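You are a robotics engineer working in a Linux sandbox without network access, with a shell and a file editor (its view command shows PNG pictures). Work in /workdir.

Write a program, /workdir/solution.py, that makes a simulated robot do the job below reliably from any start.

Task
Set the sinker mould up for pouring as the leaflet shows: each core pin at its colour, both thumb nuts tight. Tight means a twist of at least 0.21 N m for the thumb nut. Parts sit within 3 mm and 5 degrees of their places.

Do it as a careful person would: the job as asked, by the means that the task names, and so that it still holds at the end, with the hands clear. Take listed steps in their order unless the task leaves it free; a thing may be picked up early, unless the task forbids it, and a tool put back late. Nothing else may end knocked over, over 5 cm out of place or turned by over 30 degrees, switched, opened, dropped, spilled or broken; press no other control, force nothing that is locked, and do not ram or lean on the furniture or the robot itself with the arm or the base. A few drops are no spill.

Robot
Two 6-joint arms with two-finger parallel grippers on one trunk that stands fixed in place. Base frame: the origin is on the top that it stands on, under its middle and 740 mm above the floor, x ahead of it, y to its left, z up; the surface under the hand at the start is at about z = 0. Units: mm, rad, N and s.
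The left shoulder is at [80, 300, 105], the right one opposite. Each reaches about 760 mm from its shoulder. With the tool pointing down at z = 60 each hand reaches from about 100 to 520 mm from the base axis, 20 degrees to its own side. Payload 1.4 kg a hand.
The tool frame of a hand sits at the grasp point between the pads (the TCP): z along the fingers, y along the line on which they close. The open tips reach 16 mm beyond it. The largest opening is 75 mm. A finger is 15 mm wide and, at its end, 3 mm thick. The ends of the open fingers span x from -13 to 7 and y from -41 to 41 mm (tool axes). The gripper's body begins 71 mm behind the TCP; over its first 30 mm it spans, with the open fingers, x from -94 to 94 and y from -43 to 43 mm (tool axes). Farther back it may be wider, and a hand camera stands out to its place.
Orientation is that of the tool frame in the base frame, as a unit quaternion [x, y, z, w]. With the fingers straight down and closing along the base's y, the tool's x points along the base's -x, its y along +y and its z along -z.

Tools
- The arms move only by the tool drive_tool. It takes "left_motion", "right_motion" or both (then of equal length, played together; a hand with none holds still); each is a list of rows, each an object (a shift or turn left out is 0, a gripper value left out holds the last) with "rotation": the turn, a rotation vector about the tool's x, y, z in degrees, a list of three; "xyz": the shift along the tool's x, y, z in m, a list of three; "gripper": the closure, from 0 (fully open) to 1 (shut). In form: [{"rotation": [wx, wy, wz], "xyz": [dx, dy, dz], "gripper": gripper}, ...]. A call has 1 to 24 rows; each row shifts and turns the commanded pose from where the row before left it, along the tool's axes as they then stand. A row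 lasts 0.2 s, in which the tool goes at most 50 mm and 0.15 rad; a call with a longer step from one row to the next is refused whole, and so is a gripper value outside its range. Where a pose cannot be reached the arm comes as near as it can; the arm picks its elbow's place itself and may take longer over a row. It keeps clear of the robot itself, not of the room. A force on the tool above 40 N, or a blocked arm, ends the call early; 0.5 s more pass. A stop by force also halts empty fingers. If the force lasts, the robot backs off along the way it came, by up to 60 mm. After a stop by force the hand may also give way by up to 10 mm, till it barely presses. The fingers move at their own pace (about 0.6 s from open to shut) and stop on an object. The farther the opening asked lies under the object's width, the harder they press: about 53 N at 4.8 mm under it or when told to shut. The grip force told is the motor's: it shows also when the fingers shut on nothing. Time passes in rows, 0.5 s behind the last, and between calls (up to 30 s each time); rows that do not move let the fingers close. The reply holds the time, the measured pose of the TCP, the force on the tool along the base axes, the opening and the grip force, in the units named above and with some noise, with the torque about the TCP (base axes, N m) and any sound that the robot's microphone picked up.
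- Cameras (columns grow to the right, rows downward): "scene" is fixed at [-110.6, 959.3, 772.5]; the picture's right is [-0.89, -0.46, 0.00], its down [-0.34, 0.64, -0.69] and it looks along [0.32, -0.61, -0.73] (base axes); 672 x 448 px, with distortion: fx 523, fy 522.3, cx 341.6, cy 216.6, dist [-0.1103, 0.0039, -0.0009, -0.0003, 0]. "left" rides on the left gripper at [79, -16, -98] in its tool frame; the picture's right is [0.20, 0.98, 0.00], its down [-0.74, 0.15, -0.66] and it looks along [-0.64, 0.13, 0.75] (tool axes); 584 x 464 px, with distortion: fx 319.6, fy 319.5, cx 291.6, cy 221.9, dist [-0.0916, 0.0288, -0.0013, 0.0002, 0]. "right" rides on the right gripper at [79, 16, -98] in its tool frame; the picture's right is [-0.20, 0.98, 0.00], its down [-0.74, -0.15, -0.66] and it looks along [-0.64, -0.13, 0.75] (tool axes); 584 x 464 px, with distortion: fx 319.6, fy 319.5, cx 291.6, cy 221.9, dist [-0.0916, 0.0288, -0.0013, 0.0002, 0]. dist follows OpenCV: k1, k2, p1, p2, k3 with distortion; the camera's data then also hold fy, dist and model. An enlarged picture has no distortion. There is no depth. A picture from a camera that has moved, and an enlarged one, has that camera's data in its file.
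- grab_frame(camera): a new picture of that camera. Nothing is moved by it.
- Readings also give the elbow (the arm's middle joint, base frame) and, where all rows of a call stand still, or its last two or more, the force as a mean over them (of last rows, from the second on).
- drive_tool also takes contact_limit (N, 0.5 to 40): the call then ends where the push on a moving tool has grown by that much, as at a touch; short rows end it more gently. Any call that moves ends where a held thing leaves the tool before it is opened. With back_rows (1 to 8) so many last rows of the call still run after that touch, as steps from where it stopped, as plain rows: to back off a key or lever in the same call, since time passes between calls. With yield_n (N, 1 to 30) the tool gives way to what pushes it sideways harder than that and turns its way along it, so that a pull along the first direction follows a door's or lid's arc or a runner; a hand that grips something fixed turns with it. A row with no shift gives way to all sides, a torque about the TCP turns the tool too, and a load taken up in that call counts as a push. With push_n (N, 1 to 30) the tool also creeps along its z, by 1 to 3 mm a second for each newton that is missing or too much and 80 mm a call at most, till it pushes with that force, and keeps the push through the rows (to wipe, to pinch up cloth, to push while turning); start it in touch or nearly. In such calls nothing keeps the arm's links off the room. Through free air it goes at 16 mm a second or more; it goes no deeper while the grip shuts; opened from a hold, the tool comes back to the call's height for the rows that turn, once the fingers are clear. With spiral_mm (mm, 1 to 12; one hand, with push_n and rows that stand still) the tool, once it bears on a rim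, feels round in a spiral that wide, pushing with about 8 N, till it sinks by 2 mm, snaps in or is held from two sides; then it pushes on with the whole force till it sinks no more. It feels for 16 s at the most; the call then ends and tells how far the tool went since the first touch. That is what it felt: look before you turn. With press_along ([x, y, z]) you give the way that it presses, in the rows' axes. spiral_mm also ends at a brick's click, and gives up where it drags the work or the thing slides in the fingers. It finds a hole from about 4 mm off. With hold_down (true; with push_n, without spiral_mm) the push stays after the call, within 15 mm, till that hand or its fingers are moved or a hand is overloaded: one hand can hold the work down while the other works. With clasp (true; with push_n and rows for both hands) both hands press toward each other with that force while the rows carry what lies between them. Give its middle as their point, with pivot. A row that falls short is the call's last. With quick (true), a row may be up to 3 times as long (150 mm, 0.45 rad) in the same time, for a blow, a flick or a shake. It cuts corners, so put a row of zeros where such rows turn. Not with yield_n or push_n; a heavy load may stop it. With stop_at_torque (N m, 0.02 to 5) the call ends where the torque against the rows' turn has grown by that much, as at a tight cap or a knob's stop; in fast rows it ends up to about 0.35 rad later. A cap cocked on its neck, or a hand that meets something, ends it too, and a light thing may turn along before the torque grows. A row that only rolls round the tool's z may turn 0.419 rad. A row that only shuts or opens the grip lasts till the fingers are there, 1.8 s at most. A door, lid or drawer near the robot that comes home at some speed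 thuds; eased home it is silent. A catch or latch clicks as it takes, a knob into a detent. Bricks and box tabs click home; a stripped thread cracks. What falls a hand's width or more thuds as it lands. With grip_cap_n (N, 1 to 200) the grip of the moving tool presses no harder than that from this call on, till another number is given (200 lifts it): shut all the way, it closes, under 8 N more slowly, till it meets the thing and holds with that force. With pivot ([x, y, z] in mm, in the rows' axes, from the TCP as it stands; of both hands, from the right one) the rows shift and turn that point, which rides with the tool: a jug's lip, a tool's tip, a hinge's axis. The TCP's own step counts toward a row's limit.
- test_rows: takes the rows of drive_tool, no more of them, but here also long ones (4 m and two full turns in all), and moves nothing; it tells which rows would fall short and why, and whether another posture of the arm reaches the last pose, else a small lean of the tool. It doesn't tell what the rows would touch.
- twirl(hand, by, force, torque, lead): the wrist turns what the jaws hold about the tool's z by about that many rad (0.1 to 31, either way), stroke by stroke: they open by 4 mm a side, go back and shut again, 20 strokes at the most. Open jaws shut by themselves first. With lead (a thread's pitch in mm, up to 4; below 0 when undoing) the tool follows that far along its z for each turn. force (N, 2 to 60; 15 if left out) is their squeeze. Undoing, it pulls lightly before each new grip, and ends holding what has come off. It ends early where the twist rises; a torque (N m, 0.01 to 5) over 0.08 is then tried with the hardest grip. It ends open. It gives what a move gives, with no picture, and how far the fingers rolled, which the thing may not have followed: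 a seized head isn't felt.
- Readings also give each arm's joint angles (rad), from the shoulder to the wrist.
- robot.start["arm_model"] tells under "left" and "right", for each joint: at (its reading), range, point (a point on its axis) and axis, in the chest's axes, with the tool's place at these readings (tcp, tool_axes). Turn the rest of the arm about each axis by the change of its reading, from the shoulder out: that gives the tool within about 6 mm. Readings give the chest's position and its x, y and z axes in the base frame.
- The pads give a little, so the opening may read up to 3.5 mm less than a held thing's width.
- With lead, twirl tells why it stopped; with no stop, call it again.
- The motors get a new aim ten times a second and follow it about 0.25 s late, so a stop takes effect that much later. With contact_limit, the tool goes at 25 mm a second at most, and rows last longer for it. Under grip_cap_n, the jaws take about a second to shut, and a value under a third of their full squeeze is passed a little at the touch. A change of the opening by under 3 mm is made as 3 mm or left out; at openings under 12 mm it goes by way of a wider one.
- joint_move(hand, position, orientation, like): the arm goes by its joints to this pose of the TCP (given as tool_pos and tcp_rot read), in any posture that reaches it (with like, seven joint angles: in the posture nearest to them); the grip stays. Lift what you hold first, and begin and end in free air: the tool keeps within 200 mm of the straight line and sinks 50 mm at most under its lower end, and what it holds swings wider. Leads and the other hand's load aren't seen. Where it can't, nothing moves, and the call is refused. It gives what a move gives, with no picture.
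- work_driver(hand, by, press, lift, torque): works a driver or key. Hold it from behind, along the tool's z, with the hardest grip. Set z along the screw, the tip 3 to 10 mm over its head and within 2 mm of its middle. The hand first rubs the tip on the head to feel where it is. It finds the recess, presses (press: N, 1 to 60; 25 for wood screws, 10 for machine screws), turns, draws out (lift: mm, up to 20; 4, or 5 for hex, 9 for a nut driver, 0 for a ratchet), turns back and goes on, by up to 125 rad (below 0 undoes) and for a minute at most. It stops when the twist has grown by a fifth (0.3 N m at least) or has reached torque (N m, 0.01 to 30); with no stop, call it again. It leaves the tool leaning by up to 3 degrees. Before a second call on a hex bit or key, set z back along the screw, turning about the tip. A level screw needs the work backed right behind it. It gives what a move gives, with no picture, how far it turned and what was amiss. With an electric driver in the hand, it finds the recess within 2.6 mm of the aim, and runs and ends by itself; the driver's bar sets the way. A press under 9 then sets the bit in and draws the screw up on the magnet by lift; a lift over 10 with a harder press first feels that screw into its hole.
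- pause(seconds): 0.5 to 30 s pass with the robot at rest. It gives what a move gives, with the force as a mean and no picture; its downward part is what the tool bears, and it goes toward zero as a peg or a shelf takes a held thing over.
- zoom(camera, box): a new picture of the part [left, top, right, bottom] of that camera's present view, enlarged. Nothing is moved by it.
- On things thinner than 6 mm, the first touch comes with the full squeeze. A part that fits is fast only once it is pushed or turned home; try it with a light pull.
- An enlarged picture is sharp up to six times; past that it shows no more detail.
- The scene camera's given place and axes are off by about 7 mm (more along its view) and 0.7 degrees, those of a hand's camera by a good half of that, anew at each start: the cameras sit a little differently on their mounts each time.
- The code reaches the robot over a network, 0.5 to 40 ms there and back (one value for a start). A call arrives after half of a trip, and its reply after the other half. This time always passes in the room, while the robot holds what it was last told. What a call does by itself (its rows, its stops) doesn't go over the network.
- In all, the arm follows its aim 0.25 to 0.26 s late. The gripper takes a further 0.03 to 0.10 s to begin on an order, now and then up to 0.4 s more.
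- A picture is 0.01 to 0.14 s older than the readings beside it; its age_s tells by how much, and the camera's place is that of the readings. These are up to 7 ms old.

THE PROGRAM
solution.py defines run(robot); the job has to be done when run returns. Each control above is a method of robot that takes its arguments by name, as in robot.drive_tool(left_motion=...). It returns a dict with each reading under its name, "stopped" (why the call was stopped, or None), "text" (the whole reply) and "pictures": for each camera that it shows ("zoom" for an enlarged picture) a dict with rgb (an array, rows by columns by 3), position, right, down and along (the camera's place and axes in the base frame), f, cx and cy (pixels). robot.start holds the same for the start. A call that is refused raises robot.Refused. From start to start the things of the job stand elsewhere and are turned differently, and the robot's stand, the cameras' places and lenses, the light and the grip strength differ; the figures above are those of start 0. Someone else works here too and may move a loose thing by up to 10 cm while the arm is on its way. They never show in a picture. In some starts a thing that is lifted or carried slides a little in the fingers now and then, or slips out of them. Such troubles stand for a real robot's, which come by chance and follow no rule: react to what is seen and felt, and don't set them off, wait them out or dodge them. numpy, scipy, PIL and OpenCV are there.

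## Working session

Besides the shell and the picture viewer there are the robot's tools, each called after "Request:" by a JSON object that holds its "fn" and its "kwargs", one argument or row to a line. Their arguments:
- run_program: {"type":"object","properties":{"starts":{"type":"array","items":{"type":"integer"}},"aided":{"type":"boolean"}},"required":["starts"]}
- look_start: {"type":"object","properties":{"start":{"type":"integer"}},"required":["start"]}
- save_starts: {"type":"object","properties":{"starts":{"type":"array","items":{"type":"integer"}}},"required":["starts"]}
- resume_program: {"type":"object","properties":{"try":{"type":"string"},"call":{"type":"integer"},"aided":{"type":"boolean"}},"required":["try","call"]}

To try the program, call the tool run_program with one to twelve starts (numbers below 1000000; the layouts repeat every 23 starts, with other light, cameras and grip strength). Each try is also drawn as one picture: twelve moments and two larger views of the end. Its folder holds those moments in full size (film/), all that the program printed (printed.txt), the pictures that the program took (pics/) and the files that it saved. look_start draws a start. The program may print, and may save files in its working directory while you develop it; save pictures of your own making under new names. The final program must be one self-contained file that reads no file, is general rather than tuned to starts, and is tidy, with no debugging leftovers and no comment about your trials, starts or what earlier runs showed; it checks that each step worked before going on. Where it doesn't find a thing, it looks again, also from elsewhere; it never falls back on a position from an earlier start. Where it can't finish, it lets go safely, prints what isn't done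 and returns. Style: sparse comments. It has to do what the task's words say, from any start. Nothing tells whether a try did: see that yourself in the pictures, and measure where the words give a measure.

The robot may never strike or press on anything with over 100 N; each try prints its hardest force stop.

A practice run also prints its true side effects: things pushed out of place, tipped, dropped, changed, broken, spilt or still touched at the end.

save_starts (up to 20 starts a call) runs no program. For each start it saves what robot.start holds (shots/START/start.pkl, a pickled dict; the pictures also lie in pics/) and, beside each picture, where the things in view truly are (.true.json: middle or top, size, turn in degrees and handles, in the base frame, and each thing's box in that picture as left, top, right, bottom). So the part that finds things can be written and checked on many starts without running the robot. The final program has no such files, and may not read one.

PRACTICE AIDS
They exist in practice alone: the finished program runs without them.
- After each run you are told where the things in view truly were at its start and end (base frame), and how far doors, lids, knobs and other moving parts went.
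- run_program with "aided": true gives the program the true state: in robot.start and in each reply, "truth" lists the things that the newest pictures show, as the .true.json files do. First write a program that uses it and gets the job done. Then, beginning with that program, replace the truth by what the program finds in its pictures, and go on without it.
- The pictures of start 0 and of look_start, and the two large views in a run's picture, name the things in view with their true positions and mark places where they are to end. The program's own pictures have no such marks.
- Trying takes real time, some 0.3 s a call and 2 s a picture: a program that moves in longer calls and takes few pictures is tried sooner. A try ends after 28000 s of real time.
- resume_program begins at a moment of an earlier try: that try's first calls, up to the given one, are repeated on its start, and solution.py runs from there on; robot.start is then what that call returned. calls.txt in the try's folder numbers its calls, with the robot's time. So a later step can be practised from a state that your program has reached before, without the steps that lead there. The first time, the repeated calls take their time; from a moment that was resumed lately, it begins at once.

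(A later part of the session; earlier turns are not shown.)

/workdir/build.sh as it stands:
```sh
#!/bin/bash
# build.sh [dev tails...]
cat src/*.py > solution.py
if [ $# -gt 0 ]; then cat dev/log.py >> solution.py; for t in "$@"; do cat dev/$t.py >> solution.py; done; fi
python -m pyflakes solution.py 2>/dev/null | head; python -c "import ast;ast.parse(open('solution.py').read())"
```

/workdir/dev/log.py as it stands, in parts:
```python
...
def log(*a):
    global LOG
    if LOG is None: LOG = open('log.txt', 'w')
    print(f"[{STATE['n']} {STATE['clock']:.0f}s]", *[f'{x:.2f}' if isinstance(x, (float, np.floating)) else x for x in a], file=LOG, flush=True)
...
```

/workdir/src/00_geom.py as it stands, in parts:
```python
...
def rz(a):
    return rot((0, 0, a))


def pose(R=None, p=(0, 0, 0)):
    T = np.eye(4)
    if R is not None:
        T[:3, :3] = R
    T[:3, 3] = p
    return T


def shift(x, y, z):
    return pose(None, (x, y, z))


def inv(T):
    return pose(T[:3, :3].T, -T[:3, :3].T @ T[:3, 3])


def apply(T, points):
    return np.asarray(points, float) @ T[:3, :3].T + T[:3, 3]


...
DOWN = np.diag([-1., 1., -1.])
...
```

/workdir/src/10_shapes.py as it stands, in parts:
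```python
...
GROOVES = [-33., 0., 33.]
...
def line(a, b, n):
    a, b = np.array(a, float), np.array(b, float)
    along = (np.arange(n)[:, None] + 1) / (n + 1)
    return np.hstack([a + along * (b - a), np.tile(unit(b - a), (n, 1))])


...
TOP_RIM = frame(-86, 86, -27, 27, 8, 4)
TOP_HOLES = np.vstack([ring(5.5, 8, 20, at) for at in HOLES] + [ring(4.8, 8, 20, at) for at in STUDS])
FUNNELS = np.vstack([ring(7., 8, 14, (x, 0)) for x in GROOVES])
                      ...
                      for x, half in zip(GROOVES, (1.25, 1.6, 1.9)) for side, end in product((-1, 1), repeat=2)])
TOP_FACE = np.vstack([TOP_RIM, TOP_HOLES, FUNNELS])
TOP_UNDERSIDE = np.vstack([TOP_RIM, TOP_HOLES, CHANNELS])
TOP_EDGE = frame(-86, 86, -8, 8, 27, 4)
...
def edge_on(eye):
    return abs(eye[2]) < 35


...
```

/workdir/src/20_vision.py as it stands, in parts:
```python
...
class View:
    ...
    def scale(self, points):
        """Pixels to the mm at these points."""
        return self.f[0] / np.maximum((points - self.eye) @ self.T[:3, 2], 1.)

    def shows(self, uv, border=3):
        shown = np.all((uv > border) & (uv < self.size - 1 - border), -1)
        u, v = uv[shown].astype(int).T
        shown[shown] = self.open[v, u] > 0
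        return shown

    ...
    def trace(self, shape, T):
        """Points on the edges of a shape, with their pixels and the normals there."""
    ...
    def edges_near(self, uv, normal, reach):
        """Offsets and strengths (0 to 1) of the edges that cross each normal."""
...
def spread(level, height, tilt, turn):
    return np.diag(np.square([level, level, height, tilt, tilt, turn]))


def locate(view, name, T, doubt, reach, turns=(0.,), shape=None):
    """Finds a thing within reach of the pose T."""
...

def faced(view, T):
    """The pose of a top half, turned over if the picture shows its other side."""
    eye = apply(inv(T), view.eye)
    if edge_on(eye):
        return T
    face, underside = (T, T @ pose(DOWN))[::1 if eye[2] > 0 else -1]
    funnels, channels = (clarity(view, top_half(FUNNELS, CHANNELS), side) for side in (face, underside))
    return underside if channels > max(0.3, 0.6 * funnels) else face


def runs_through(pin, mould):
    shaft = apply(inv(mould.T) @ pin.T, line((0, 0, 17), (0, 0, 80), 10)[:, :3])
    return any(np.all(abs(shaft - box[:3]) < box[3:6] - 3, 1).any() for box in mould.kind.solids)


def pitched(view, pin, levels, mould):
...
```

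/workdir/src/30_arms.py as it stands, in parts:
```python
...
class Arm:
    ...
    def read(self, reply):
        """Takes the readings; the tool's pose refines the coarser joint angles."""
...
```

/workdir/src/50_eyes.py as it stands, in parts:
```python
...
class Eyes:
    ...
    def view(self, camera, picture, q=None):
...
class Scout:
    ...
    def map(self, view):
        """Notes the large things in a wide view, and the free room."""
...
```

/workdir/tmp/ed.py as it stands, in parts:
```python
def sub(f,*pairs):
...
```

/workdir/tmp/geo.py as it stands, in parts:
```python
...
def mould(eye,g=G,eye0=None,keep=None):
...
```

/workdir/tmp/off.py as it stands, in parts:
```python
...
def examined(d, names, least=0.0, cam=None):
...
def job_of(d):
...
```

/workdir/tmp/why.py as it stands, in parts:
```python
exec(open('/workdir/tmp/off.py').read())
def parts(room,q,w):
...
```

```bash
cd /workdir && cat > tmp/e.py <<'EOF'
from ed import sub
sub('10', """TOP_FACE = np.vstack([TOP_RIM, TOP_HOLES, FUNNELS])
""", """OUTLETS = [np.vstack([line((x, 12 * end, 8), (x, 26 * end, 8), 8) for x in GROOVES]) for end in (-1, 1)]
TOP_FACE = np.vstack([TOP_RIM, TOP_HOLES, FUNNELS])
""")
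sub('20', ("def faced(view, T):", "def runs_through"), '''def faced(view, T):
    """The pose of a top half, turned over if the side in view has grooves out to both edges."""
    def grooved(outlets):
        _, uv, normal = view.trace(lambda _: outlets, face)
        shown = view.shows(uv)
        return shown.sum() > 5 and view.edges_near(uv[shown], normal[shown], reach)[1].max(1).mean() > 0.8

    eye, reach = apply(inv(T), view.eye), 1.5 * view.scale(T[:3, 3])
    if edge_on(eye):
        return T
    face, underside = (T, T @ pose(DOWN))[::1 if eye[2] > 0 else -1]
    return underside if all(map(grooved, OUTLETS)) else face


''')
EOF
cat tmp/ed.py; cd tmp && python e.py; cd .. && grep -n "def faced" -A22 src/20_vision.py; grep -h "see_placed.*top\|placed top" runs/036_start146/log.txt | head; cat dev/droptop.py; cat dev/log.py | head -80
```

```text
def sub(f,*pairs):
    import glob
    f=glob.glob('/workdir/src/'+f+'*')[0] if f[0].isdigit() else '/workdir/'+f
    s=open(f).read()
    for a,b in zip(pairs[::2],pairs[1::2]):
        if isinstance(a,tuple):
            assert s.count(a[0])==1,(f,a,s.count(a[0])); i=s.index(a[0]); j=s.index(a[1],i+1) if a[1] else len(s); s=s[:i]+b+s[j:]
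        else:
            assert s.count(a)==1,(f,a,s.count(a)); s=s.replace(a,b)
    open(f,'w').write(s)
306:def faced(view, T):
307-    """The pose of a top half, turned over if the side in view has grooves out to both edges."""
308-    def grooved(outlets):
309-        _, uv, normal = view.trace(lambda _: outlets, face)
310-        shown = view.shows(uv)
311-        return shown.sum() > 5 and view.edges_near(uv[shown], normal[shown], reach)[1].max(1).mean() > 0.8
312-
313-    eye, reach = apply(inv(T), view.eye), 1.5 * view.scale(T[:3, 3])
314-    if edge_on(eye):
315-        return T
316-    face, underside = (T, T @ pose(DOWN))[::1 if eye[2] > 0 else -1]
317-    return underside if all(map(grooved, OUTLETS)) else face
318-
319-
320-def runs_through(pin, mould):
321-    shaft = apply(inv(mould.T) @ pin.T, line((0, 0, 17), (0, 0, 80), 10)[:, :3])
322-    return any(np.all(abs(shaft - box[:3]) < box[3:6] - 3, 1).any() for box in mould.kind.solids)
323-
324-
325-def pitched(view, pin, levels, mould):
326-    """A pin at the slope that fits best, its handle as high as it is or on a level near that."""
327-    axis, uv = unit(pin.T[:3, 2] * (1, 1, 0)), view.project(pin.at)
328-    levels = {round(z) for z in (pin.underside, *levels) if abs(z - pin.underside) < 11}
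[1167 1255s] placed top 0.76 [ 0.24 -0.34  0.5  -0.12  0.13  0.16]
_hover = Carrier.hover
def hover(s, arm, goal, lift):
    if arm.load.name == 'top' and lift > 30 and not STATE.get('dropped'):
        STATE['dropped'] = True
        rng = np.random.default_rng(int(abs(sum(s.robot.start['left_tool_pos'])) * 10))
        _, tool = best_tool(s.room(arm, slack=1), 'top', shift(0, 0, 2) @ goal, replace(arm.grasp, play=8), hold=arm.hold)
        dense = densified([arm.q, *route(s.room(arm, slack=1), above(arm, tool, lift + 15), arm.width, 18)], .01)
        left = rng.uniform(5, 70)
        k = next(i for i, q in enumerate(dense) if norm((arm.tool(q) - tool)[:2, 3]) < left or i == len(dense) - 1)
        arm.follow(dense[:k + 1], .5); arm.grip(75); arm.grip(0); arm.drift = np.inf
        log('DROP', left, (inv(s.mould.T) @ arm.tool() @ arm.hold)[:3, 3])
        raise Trouble('dropped')
    return _hover(s, arm, goal, lift)
Carrier.hover = hover
after(Job, 'survey', lambda s, r: [s.steps.pop(k) for k in ('spacers', 'thumb nuts')])


# ================================================================ development only
import pickle, time, traceback, functools
np.set_printoptions(precision=2, suppress=True, linewidth=200)
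LOG = None; T0 = time.time(); CALLS = []; PICS = []; TRUTH = {}; STATE = {'clock': 0, 'n': 0}
def log(*a):
    global LOG
    if LOG is None: LOG = open('log.txt', 'w')
    print(f"[{STATE['n']} {STATE['clock']:.0f}s]", *[f'{x:.2f}' if isinstance(x, (float, np.floating)) else x for x in a], file=LOG, flush=True)
class Rec:
    def __init__(s, robot): s.r = robot; s.start = robot.start; s.Refused = robot.Refused
    def __getattr__(s, name):
        def f(**k):
            STATE['n'] += 1
            if name == 'test_rows':
                r = s.r.test_rows(**k)
                if 'every row' not in r['text'] and (len(list(k.values())[0]) > 1 or 'no clear' in r['text']): log('barred?' if len(list(k.values())[0]) == 1 else 'TEST_ROWS', r['text'][:200])
                return r
            try: r = getattr(s.r, name)(**k)
            except s.Refused as e:
                log('REFUSED', name, str(e)[:300]); raise
            STATE['clock'] = r.get('clock', STATE['clock']); STATE['last'] = r
            odd = [l for l in r.get('text', '').split('\n') if 'sound' in l.lower() or 'heard' in l.lower()]
            if odd: log('SOUND', odd)
            if r.get('stopped'): log('STOPPED', name, r['stopped'])
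            CALLS.append((STATE['n'], name, k, {a: b for a, b in r.items() if a != 'pictures'}))
            return r
        return f
_take = Eyes.view
def take(self, camera, picture, q=None):
    v = _take(self, camera, picture, q); v.n = STATE['n']
    if picture is self.lenses[camera]: return v
    PICS.append(dict(n=v.n, camera=camera, T=v.T.copy(), wood=v.wood, q={a.name: a.q.copy() for a in self.rig.arms.values()},
                     width={a.name: a.width for a in self.rig.arms.values()}, errors=self.rig.errors.copy()))
    return v
Eyes.view = take
def extra(job): pass
def show(t):
    return 'None' if t is None else f"{t.name}{t.at.round(1)} z{t.T[:3,2].round(2)} s{t.score:.2f}"
def after(cls, name, fn):
    old = getattr(cls, name)
    def new(self, *a, **k):
        try: r = old(self, *a, **k)
        except Trouble as e:
            log('TROUBLE in', name, e); raise
        except Exception:
            log('CRASH', traceback.format_exc()); raise
        fn(self, r, *a, **k); return r
    setattr(cls, name, new)
after(Scout, 'see_mould', lambda s, r, v, *a: log('see_mould', v.camera, *(('None',) if r is None else (r.score, between(s.mould.T, r.T) * np.repeat([1, 57.3], 3)))))
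after(Scout, 'go', lambda s, r, arm, q, *a, **k: log('go', arm.name, arm.tool()[:3, 3].round(), arm.q, 'err', between(arm.tool(q), arm.tool())[:3].round(1)))
def dump(job):
    h = np.clip(job.world.height, 0, 300) / 300 * 255
    im = cv2.resize(cv2.applyColorMap(h.astype(np.uint8), cv2.COLORMAP_TURBO), None, fx=4, fy=4, interpolation=cv2.INTER_NEAREST)
    for t in job.world.things:
        for b in t.kind.solids:
            P = (apply(t.T, hull(b))[:, :2] - GRID[0, 0, :2] + 5) * .4
            cv2.polylines(im, [cv2.convexHull(P[:, ::-1].astype(np.int32))], True, (255, 255, 255), 1)
    cv2.imwrite('map.png', im[::-1, ::-1])
    pickle.dump(dict(calls=CALLS, pics=PICS, things=[(t.name, t.T, t.score, t.placed) for t in job.world.things], height=job.world.height, bare=job.world.bare,
                     start={k: v for k, v in job.robot.start.items() if k != 'pictures'}, errors=job.rig.errors, cov=job.rig.cov, first=job.rig.first, sightings=job.rig.sightings), open('log.pkl', 'wb'))
    log('real', time.time() - T0, 'cpu', time.process_time())
DEG = np.repeat([1, 57.3], 3)
after(Scout, 'examine', lambda s, r, c, g, reach: log('examine', c, show(g), '->', show(r)))
after(Carrier, 'choose', lambda s, r, slots: log('plan', show(r[0]), r[1].at, r[2].room.arm.name, r[2].cost, 'slack', r[2].room.slack, 'grasp', np.array([r[2].grasp.along, np.degrees(r[2].grasp.tilt), r[2].grasp.play, r[2].grasp.aside, np.degrees(r[2].grasp.roll), r[2].grasp.pinch[0]]), 'z', r[2].pick[:3, 2], 'q', r[2].room.arm.joints(r[2].pick), 'stop', None if r[2].stop is None else r[2].stop[:2, 3]))
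after(Carrier, 'see_load', lambda s, r, arm, *a, **k: log('load', r.score, 'w', arm.width, arm.hold[:3, 3], arm.hold[:3, 2].round(3).tolist()))
after(Arm, 'glide', lambda s, r, T, *a, **k: log('  glide z', T[2, 3], 'miss', r, a[1:], k.get('press', ''), 'F', STATE['last'][s.name + '_wrist_force']))
after(Arm, 'press', lambda s, r, T, p, f: log('  press z', T[2, 3], 'miss', r, f, 'F', STATE['last'][s.name + '_wrist_force']))
after(Job, 'survey', lambda s, r: [log('have', show(t)) for t in s.world.things])
after(Job, 'read_marks', lambda s, r: log('marks', r))
def before(cls, name, fn):
    old = getattr(cls, name)
    def new(self, *a, **k):
        fn(self, *a, **k); return old(self, *a, **k)
    setattr(cls, name, new)
_loc = locate
def locate(*a, **k):
    STATE['seen'] = r = _loc(*a, **k); return r
_mh = Job.mould_here
```

```bash
cd /workdir && cat > tmp/t.py <<'EOF'
exec(open('/workdir/tmp/off.py').read())
def G(v,T):
    out=[]
    for o in OUTLETS:
        _,uv,nm=v.trace(lambda e:o,T); sh=v.shows(uv)
        out.append(v.edges_near(uv[sh],nm[sh],1.5*v.scale(T[:3,3]))[1].max(1).mean() if sh.sum()>5 else -1)
    return '%.2f/%.2f'%tuple(out)
for d in sorted(glob.glob('/workdir/runs/036_*')):
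    out=[]; j=job_of(d)
    for r,n,name,Gs,S,sc in examined(d,['top'],.55):
        v=r.view(n)
        if S[2,3]>22: continue
        b=max((locate(v,'top',shift(*S[:3,3])@pose(rz(a)),spread(5,3,.08,.2),3,np.arange(-.2,.21,.02)) for a in np.arange(0,6.28,.39)),key=lambda t:t.score)
        out.append('%d:%s'%(n,'F' if faced(v,b.T)[2,2]>0 else 'U'))
    for l in open(d+'/log.txt'):
        m=re.match(r'\[(\d+) .*placed top',l)
        if m:
            n=int(m[1]); v=r.view(n)
            b=locate(v,'top',j.mould.T@shift(0,0,34),spread(5,3,.03,.05),10,np.arange(-.1,.11,.02))
            out.append('placed %d %.2f %s %s'%(n,b.score,G(v,b.T),'F' if faced(v,b.T)[2,2]>0 else 'U'))
    print(d[-3:],' | '.join(out),flush=True)
EOF
time python tmp/t.py; ls shots | head -30; ls shots | wc -l
```

```text
116 543:F | 546:F | 576:F | 579:F | 612:U | 615:U | 618:U | 748:U | 751:U | 1112:U | 1116:U | 1120:U | 1367:F | 1373:F | placed 1406 0.79 0.80/0.45 F
122 543:F | 546:F | 961:F | 964:F | placed 995 0.81 0.76/0.40 F
131 523:F | 528:F | 724:U | 727:U | 730:U | 1066:F | 1070:F
146 428:F | 431:F | 760:U | 765:U | 791:U | 794:U | 797:U | 1130:F | 1133:F | placed 1167 0.76 0.72/0.29 F
148 410:F | 413:F | 725:F | 728:F | 1091:F | 1094:F | placed 1129 0.76 0.68/0.12 F
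150 368:F | 371:F | 374:F
0
1
10
11
12
13
14
15
16
17
18
19
2
20
21
22
23
24
25
26
27
28
29
3
30
31
32
33
34
35
40
real	1m9.210s
user	1m6.238s
sys	0m3.386s
```

```bash
cd /workdir && cat src/60_plan.py
```

```text
# ---------------------------------------------------------------- choosing a grasp

SPINS = np.arange(24) * np.pi / 12
RIM_TILT = np.pi / 3  # of the grasp on a part that stands on its rim
END_TILT = -0.6       # of the grasp in which the top half can stand on its end


@dataclass
class Plan:
    cost: float = np.inf
    room: Room = None
    grasp: Grasp = None
    pick: np.ndarray = None  # the tool's pose at the thing
    stop: np.ndarray = None  # where the thing is put down on its way, if it has to be


def corner_grasps(name, lie):
    """Slanted grasps, by the low corner of the fingertips, on a part that is tipped over by that angle."""
    return [replace(KINDS[name].grasp, pinch=tuple((corner, 0, TIP) - 3.8 * ry(lean)[:, 2]),
                    tilt=lean - np.sign(lean) * lie, toll=toll, aside=True)
            for lean, corner, toll in zip(np.radians([-35, -32, 45, 40]), (-4, -4, 7, 7), (0, 0, 0, 3))]


def side_grasp(quarters, tilt=0.):
    """A grasp on the top half from the side that lies so many quarter turns from its face."""
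    width, beyond, play = (16, 17, 26) if quarters % 2 else (54, 1, 18)
    return Grasp(width, (0, 0, TIP + beyond), tilt=tilt, roll=quarters * np.pi / 2, play=play,
                 toll=6 * abs(quarters) + 9 * (not tilt), aside=True)


def rescue_grasps(cramped):
    """Grasps on a top half that has fallen; where it is cramped, also off its middle and askew."""
    ways = [side_grasp(quarters, tilt) for quarters in (0, 1, -1, 2) for tilt in (0, END_TILT)]
    return ways + [replace(way, pinch=(x, 0, TIP), roll=way.roll + roll) for way in map(side_grasp, (0, 2))
                   for x in (-21, -10, 0, 10, 21) for roll in (-0.12, 0, 0.12) if cramped]


def grasps(name, cramped):
    """The ways in which a kind of part can be held."""
    plain = KINDS[name].grasp
    ways = [replace(plain, tilt=plain.tilt + tilt) for tilt in np.radians([0, -10, 10, -20, 20, -30, 30])]
    if name == 'top':
        ways += rescue_grasps(cramped)
        ways += [replace(way, turn=np.pi) for way in ways]
    elif name in COLOURS:
        ways += [replace(way, tilt=-way.tilt) for way in ways]
        if cramped:
            ways += ([replace(way, along=along, toll=1) for way in ways for along in (-10, 10)]
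                     + [replace(way, along=along, width=3, pinch=(0, 0, TIP - 3), aside=True)
                        for way in ways for along in (30, 50, 68)])
    elif name == 'dowel':
        ways += [replace(plain, tilt=tilt, along=0, pinch=(0, 0, TIP - 3)) for tilt in np.radians([70, 90, 110])]
        ways += [replace(plain, tilt=tilt) for tilt in np.radians([-40, 40, 48]) if cramped]
        ways += corner_grasps(name, np.pi / 2)
    else:
        ways += [replace(way, pinch=(3.5, 0, way.pinch[2] + 1), along=way.along + 2, toll=1)
                 for way in ways if cramped]
        ways += [replace(plain, tilt=tilt, aside=tilt < 1.5) for tilt in (-RIM_TILT, RIM_TILT, np.pi / 2)]
        ways += corner_grasps(name, np.pi) * (name == 'nut')
    return ways + [replace(way, play=max(8, 13 - way.width), toll=way.toll + 2) for way in ways if cramped]


def alike(name, T):
    """The poses in which a thing looks as it does in T."""
    if name == 'top':
        return [T]
    ends = [T, T @ pose(rx(np.pi))] if name in ('dowel', 'spacer') and abs(T[2, 2]) < 0.5 else [T]
    return [end @ pose(rz(spin)) for end in ends for spin in SPINS]


def above(arm, T, lift):
    """Joint angles for the pose T lifted: leaning where the wrist must, and backing off the arm's foot."""
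    out = (T[:3, 3] - arm.base[:3, 3]) * (1, 1, 0)
    way = T[:3, 2] / T[2, 2] if norm(out) < 115 and out @ T[:3, 2] < 0 else UP
    for share in (1, 0.5, 0):
        q = arm.joints(shift(*lift * share * way) @ T)
        if q is not None:
            return raised(arm, q, T[2, 3] + lift)
    raise Trouble('out of reach')


def strain(arm, tool):
    lean = angle(tool[:3, 2], -UP)
    q = arm.joints(tool) if lean < 1.1 and abs(tool[2, 1]) < 0.55 else None
    if q is None:
        return np.inf
    tight = np.maximum(0, 0.2 - np.minimum(q - JOINT_LOW, JOINT_HIGH - q)) @ (9, 9, 9, 3, 9, 9)
    wrist = apply(inv(arm.foot) @ tool, np.negative(HAND))
    return (5 * lean ** 2 + 2 * lean + tight + 4 * max(0, 1.1 - q[2]) + max(0, 150 - norm(wrist[:2])) / 40
            + 0.1 * abs(q[5]) + 0.1 * abs(q[5] - arm.q[5]))


def crowding(room, tool, grasp):
    cost, wide = 0., grasp.opening
    for lift, width, least, liked in ((0, wide, 0.2, 2), (0, grasp.width, -0.5, 1), (1, wide + 7, -9, 3),
                                      (10, wide, 2, 12), (45, wide, 4, 20)):
        gap = room.at(above(room.arm, tool, lift), width)
        if gap < least:
            return np.inf
        cost += 2 * min(1, max(0, 1 - gap / liked))
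    return cost


def barred(room, tool, grasp):
    """Whether the controller, with the fingers as they are, finds that pose too near the robot's body."""
    arm = room.arm
    near = [q for q in (above(arm, tool, lift) for lift in (0, 17, 45)) if room.to_guard(q, grasp.opening) < 20]
    return any('no clear posture' in arm.verdict(as_rows([arm.nominal(arm.aim), arm.nominal(q)])) for q in near)


def best_tool(room, name, T, grasp, limit=np.inf, hold=None):
    """The cost and the pose of the best way to have the tool at a thing in T."""
    def repeats(tool):
        return sum(max(0, 1 - norm(between(tool, bad) / np.repeat([36, 0.6], 3))) for bad in room.world.shunned)

    tools = alike(name, T) @ inv(grasp.hold if hold is None else hold)
    rated = [(strain(room.arm, tool), tool) for tool in tools if tool[2, 2] < -0.4]
    best = None
    for cost, tool in sorted(rated, key=lambda r: r[0]):
        if cost >= limit:
            break
        cost += crowding(room, tool, grasp) + 4 * repeats(tool)
        cost += 10 * (cost < limit and barred(room, tool, grasp))
        if cost < limit:
            limit, best = cost, tool
    return (np.inf, None) if best is None else (limit, best)


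class Planner:
    """Chooses arm and grasp for taking a thing to its goal, by way of the table where it must."""

    def __init__(self, scout, thing, goal, slack):
        self.thing = thing
        self.halfway = (thing.at + goal[:3, 3]) / 2
        rooms = [scout.room(arm, [thing], slack) for arm in scout.arms]
        self.holds = [(room, grasp, grasp.toll + 2 * (room.arm not in scout.ready))
                      for room, grasp in product(rooms, grasps(thing.name, slack > 0))]
        ways = [(room, grasp, toll, self.at_goal(room, goal, grasp)) for room, grasp, toll in self.holds]
        self.ways = sorted((way for way in ways if way[3] < np.inf), key=lambda way: way[2] + way[3])
        if all(grasp.aside for _, grasp, _, _ in self.ways):
            self.ways = []

    def at_goal(self, room, goal, grasp):
        name, hold = self.thing.name, grasp.hold
        if grasp.aside:
            return 12.
        if name == 'nut' and grasp.tilt:
            return np.inf
        entry = shift(0, 0, self.thing.kind.catches[0] + 8) @ goal
        return (best_tool(room, name, goal, replace(grasp, play=8))[0]
                + min(strain(room.arm, T @ inv(hold)) for T in alike(name, entry)) / 2)

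    def take(self, room, T, grasp, limit=np.inf):
        if grasp.aside and self.thing.name in ROUND and angle(T[:3, 2], UP) < abs(grasp.tilt):
            return np.inf, None
        if self.thing.name == 'top' and T[2, 2] < 0.5 and not grasp.aside:
            return np.inf, None
        return best_tool(room, self.thing.name, T, grasp, limit)

    def direct(self, T, limit=np.inf):
        best = Plan(limit)
        for room, grasp, toll, onward in self.ways:
            if toll + onward < best.cost:
                cost, tool = self.take(room, T, grasp, best.cost - toll - onward)
                if tool is not None:
                    best = Plan(cost + toll + onward, room, grasp, tool)
        return best

    def by_stop(self, limit):
        best, picks = Plan(limit), []
        for room, grasp, toll in self.holds:
            if self.ways and not grasp.aside:
                cost, tool = self.take(room, self.thing.T, grasp, limit - toll - 6)
                picks += [Plan(cost + toll + 6, room, grasp, tool)] * (tool is not None)
        picks = sorted(picks, key=lambda plan: plan.cost)[:6]
        tried = 0
        stance = resting(self.thing.kind, self.thing.upright)
        for stop in free_places(picks[0].room, self.thing, stance, self.halfway) if picks else ():
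            onward = self.direct(stop, best.cost - picks[0].cost)
            for plan in picks if onward.room else ():
                cost = plan.cost + onward.cost + norm(stop[:3, 3] - self.halfway) / 150
                cost += self.take(plan.room, stop, plan.grasp, best.cost - cost)[0]
                if cost < best.cost:
                    best = replace(plan, cost=cost, stop=stop)
            tried += best.cost < np.inf
            if tried > 150:
                break
        return best


def resting(kind, upright):
    return shift(0, 0, kind.rest) if upright else lying((1, 0, 0), UP * kind.grasp.width / 2)


def righting(grasp):
    """How a top half in that grasp is put down on its way to lying face up, and the next grasp."""
    top, quarters = KINDS['top'], round(grasp.roll / (np.pi / 2))
    if not quarters:
        return resting(top, True), top.grasp
    if grasp.tilt:
        return (pose(ry(-np.pi / 2) @ rz(grasp.turn), 86 * UP),
                replace(side_grasp(abs(quarters) - 1, END_TILT), turn=grasp.turn))
    return pose(rx(quarters * np.pi / 2), UP * (27 if quarters % 2 else 8)), side_grasp(quarters, END_TILT)


def free_places(room, thing, stance, near):
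    """Poses on bare table where a thing can be put down, the nearest first."""
    world = room.world
    roomy = ((ndimage.distance_transform_edt(world.bare & (world.height == 0), CELL) > 25)
             & (ndimage.distance_transform_edt(world.height < 100, CELL) > 60))
    for foot in world.named('foot'):
        roomy &= norm(GRID - foot.at) > 160
    spots = GRID[::3, ::3][roomy[::3, ::3]]
    balls, spins = balls_of(thing.kind), SPINS[::24 if thing.name in ROUND and stance[2, 2] > 0.8 else 2]
    for spot in spots[np.argsort(norm(spots - near))][:200]:
        places = [pose(rz(spin), spot) @ stance for spin in spins]
        yield from (T for T in places if min(room.around(carry(T, balls))) > 15)
```

```bash
cd /workdir && ./build.sh && python tmp/lint.py; tail -5 solution.py; grep -n "open(\|pickle\|STATE\|log(" solution.py | grep -v "np.log\|slogdet"; wc -l solution.py; rm -rf src_037; cp -r src src_037; cp solution.py solution_037.py; df -h /workdir | tail -1
```

```text
lines 2607 long []
unused ['_', 'run']
io ["            print('The mould is set up.')", '            print(f\'Not done: {", ".join(self.undone())} ({reason}).\')']
blank []
            self.rest(arm)


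def run(robot):
    Job(robot).work()
2607 solution.py
/dev/vda        252G  3.9G   78G   5% /
```

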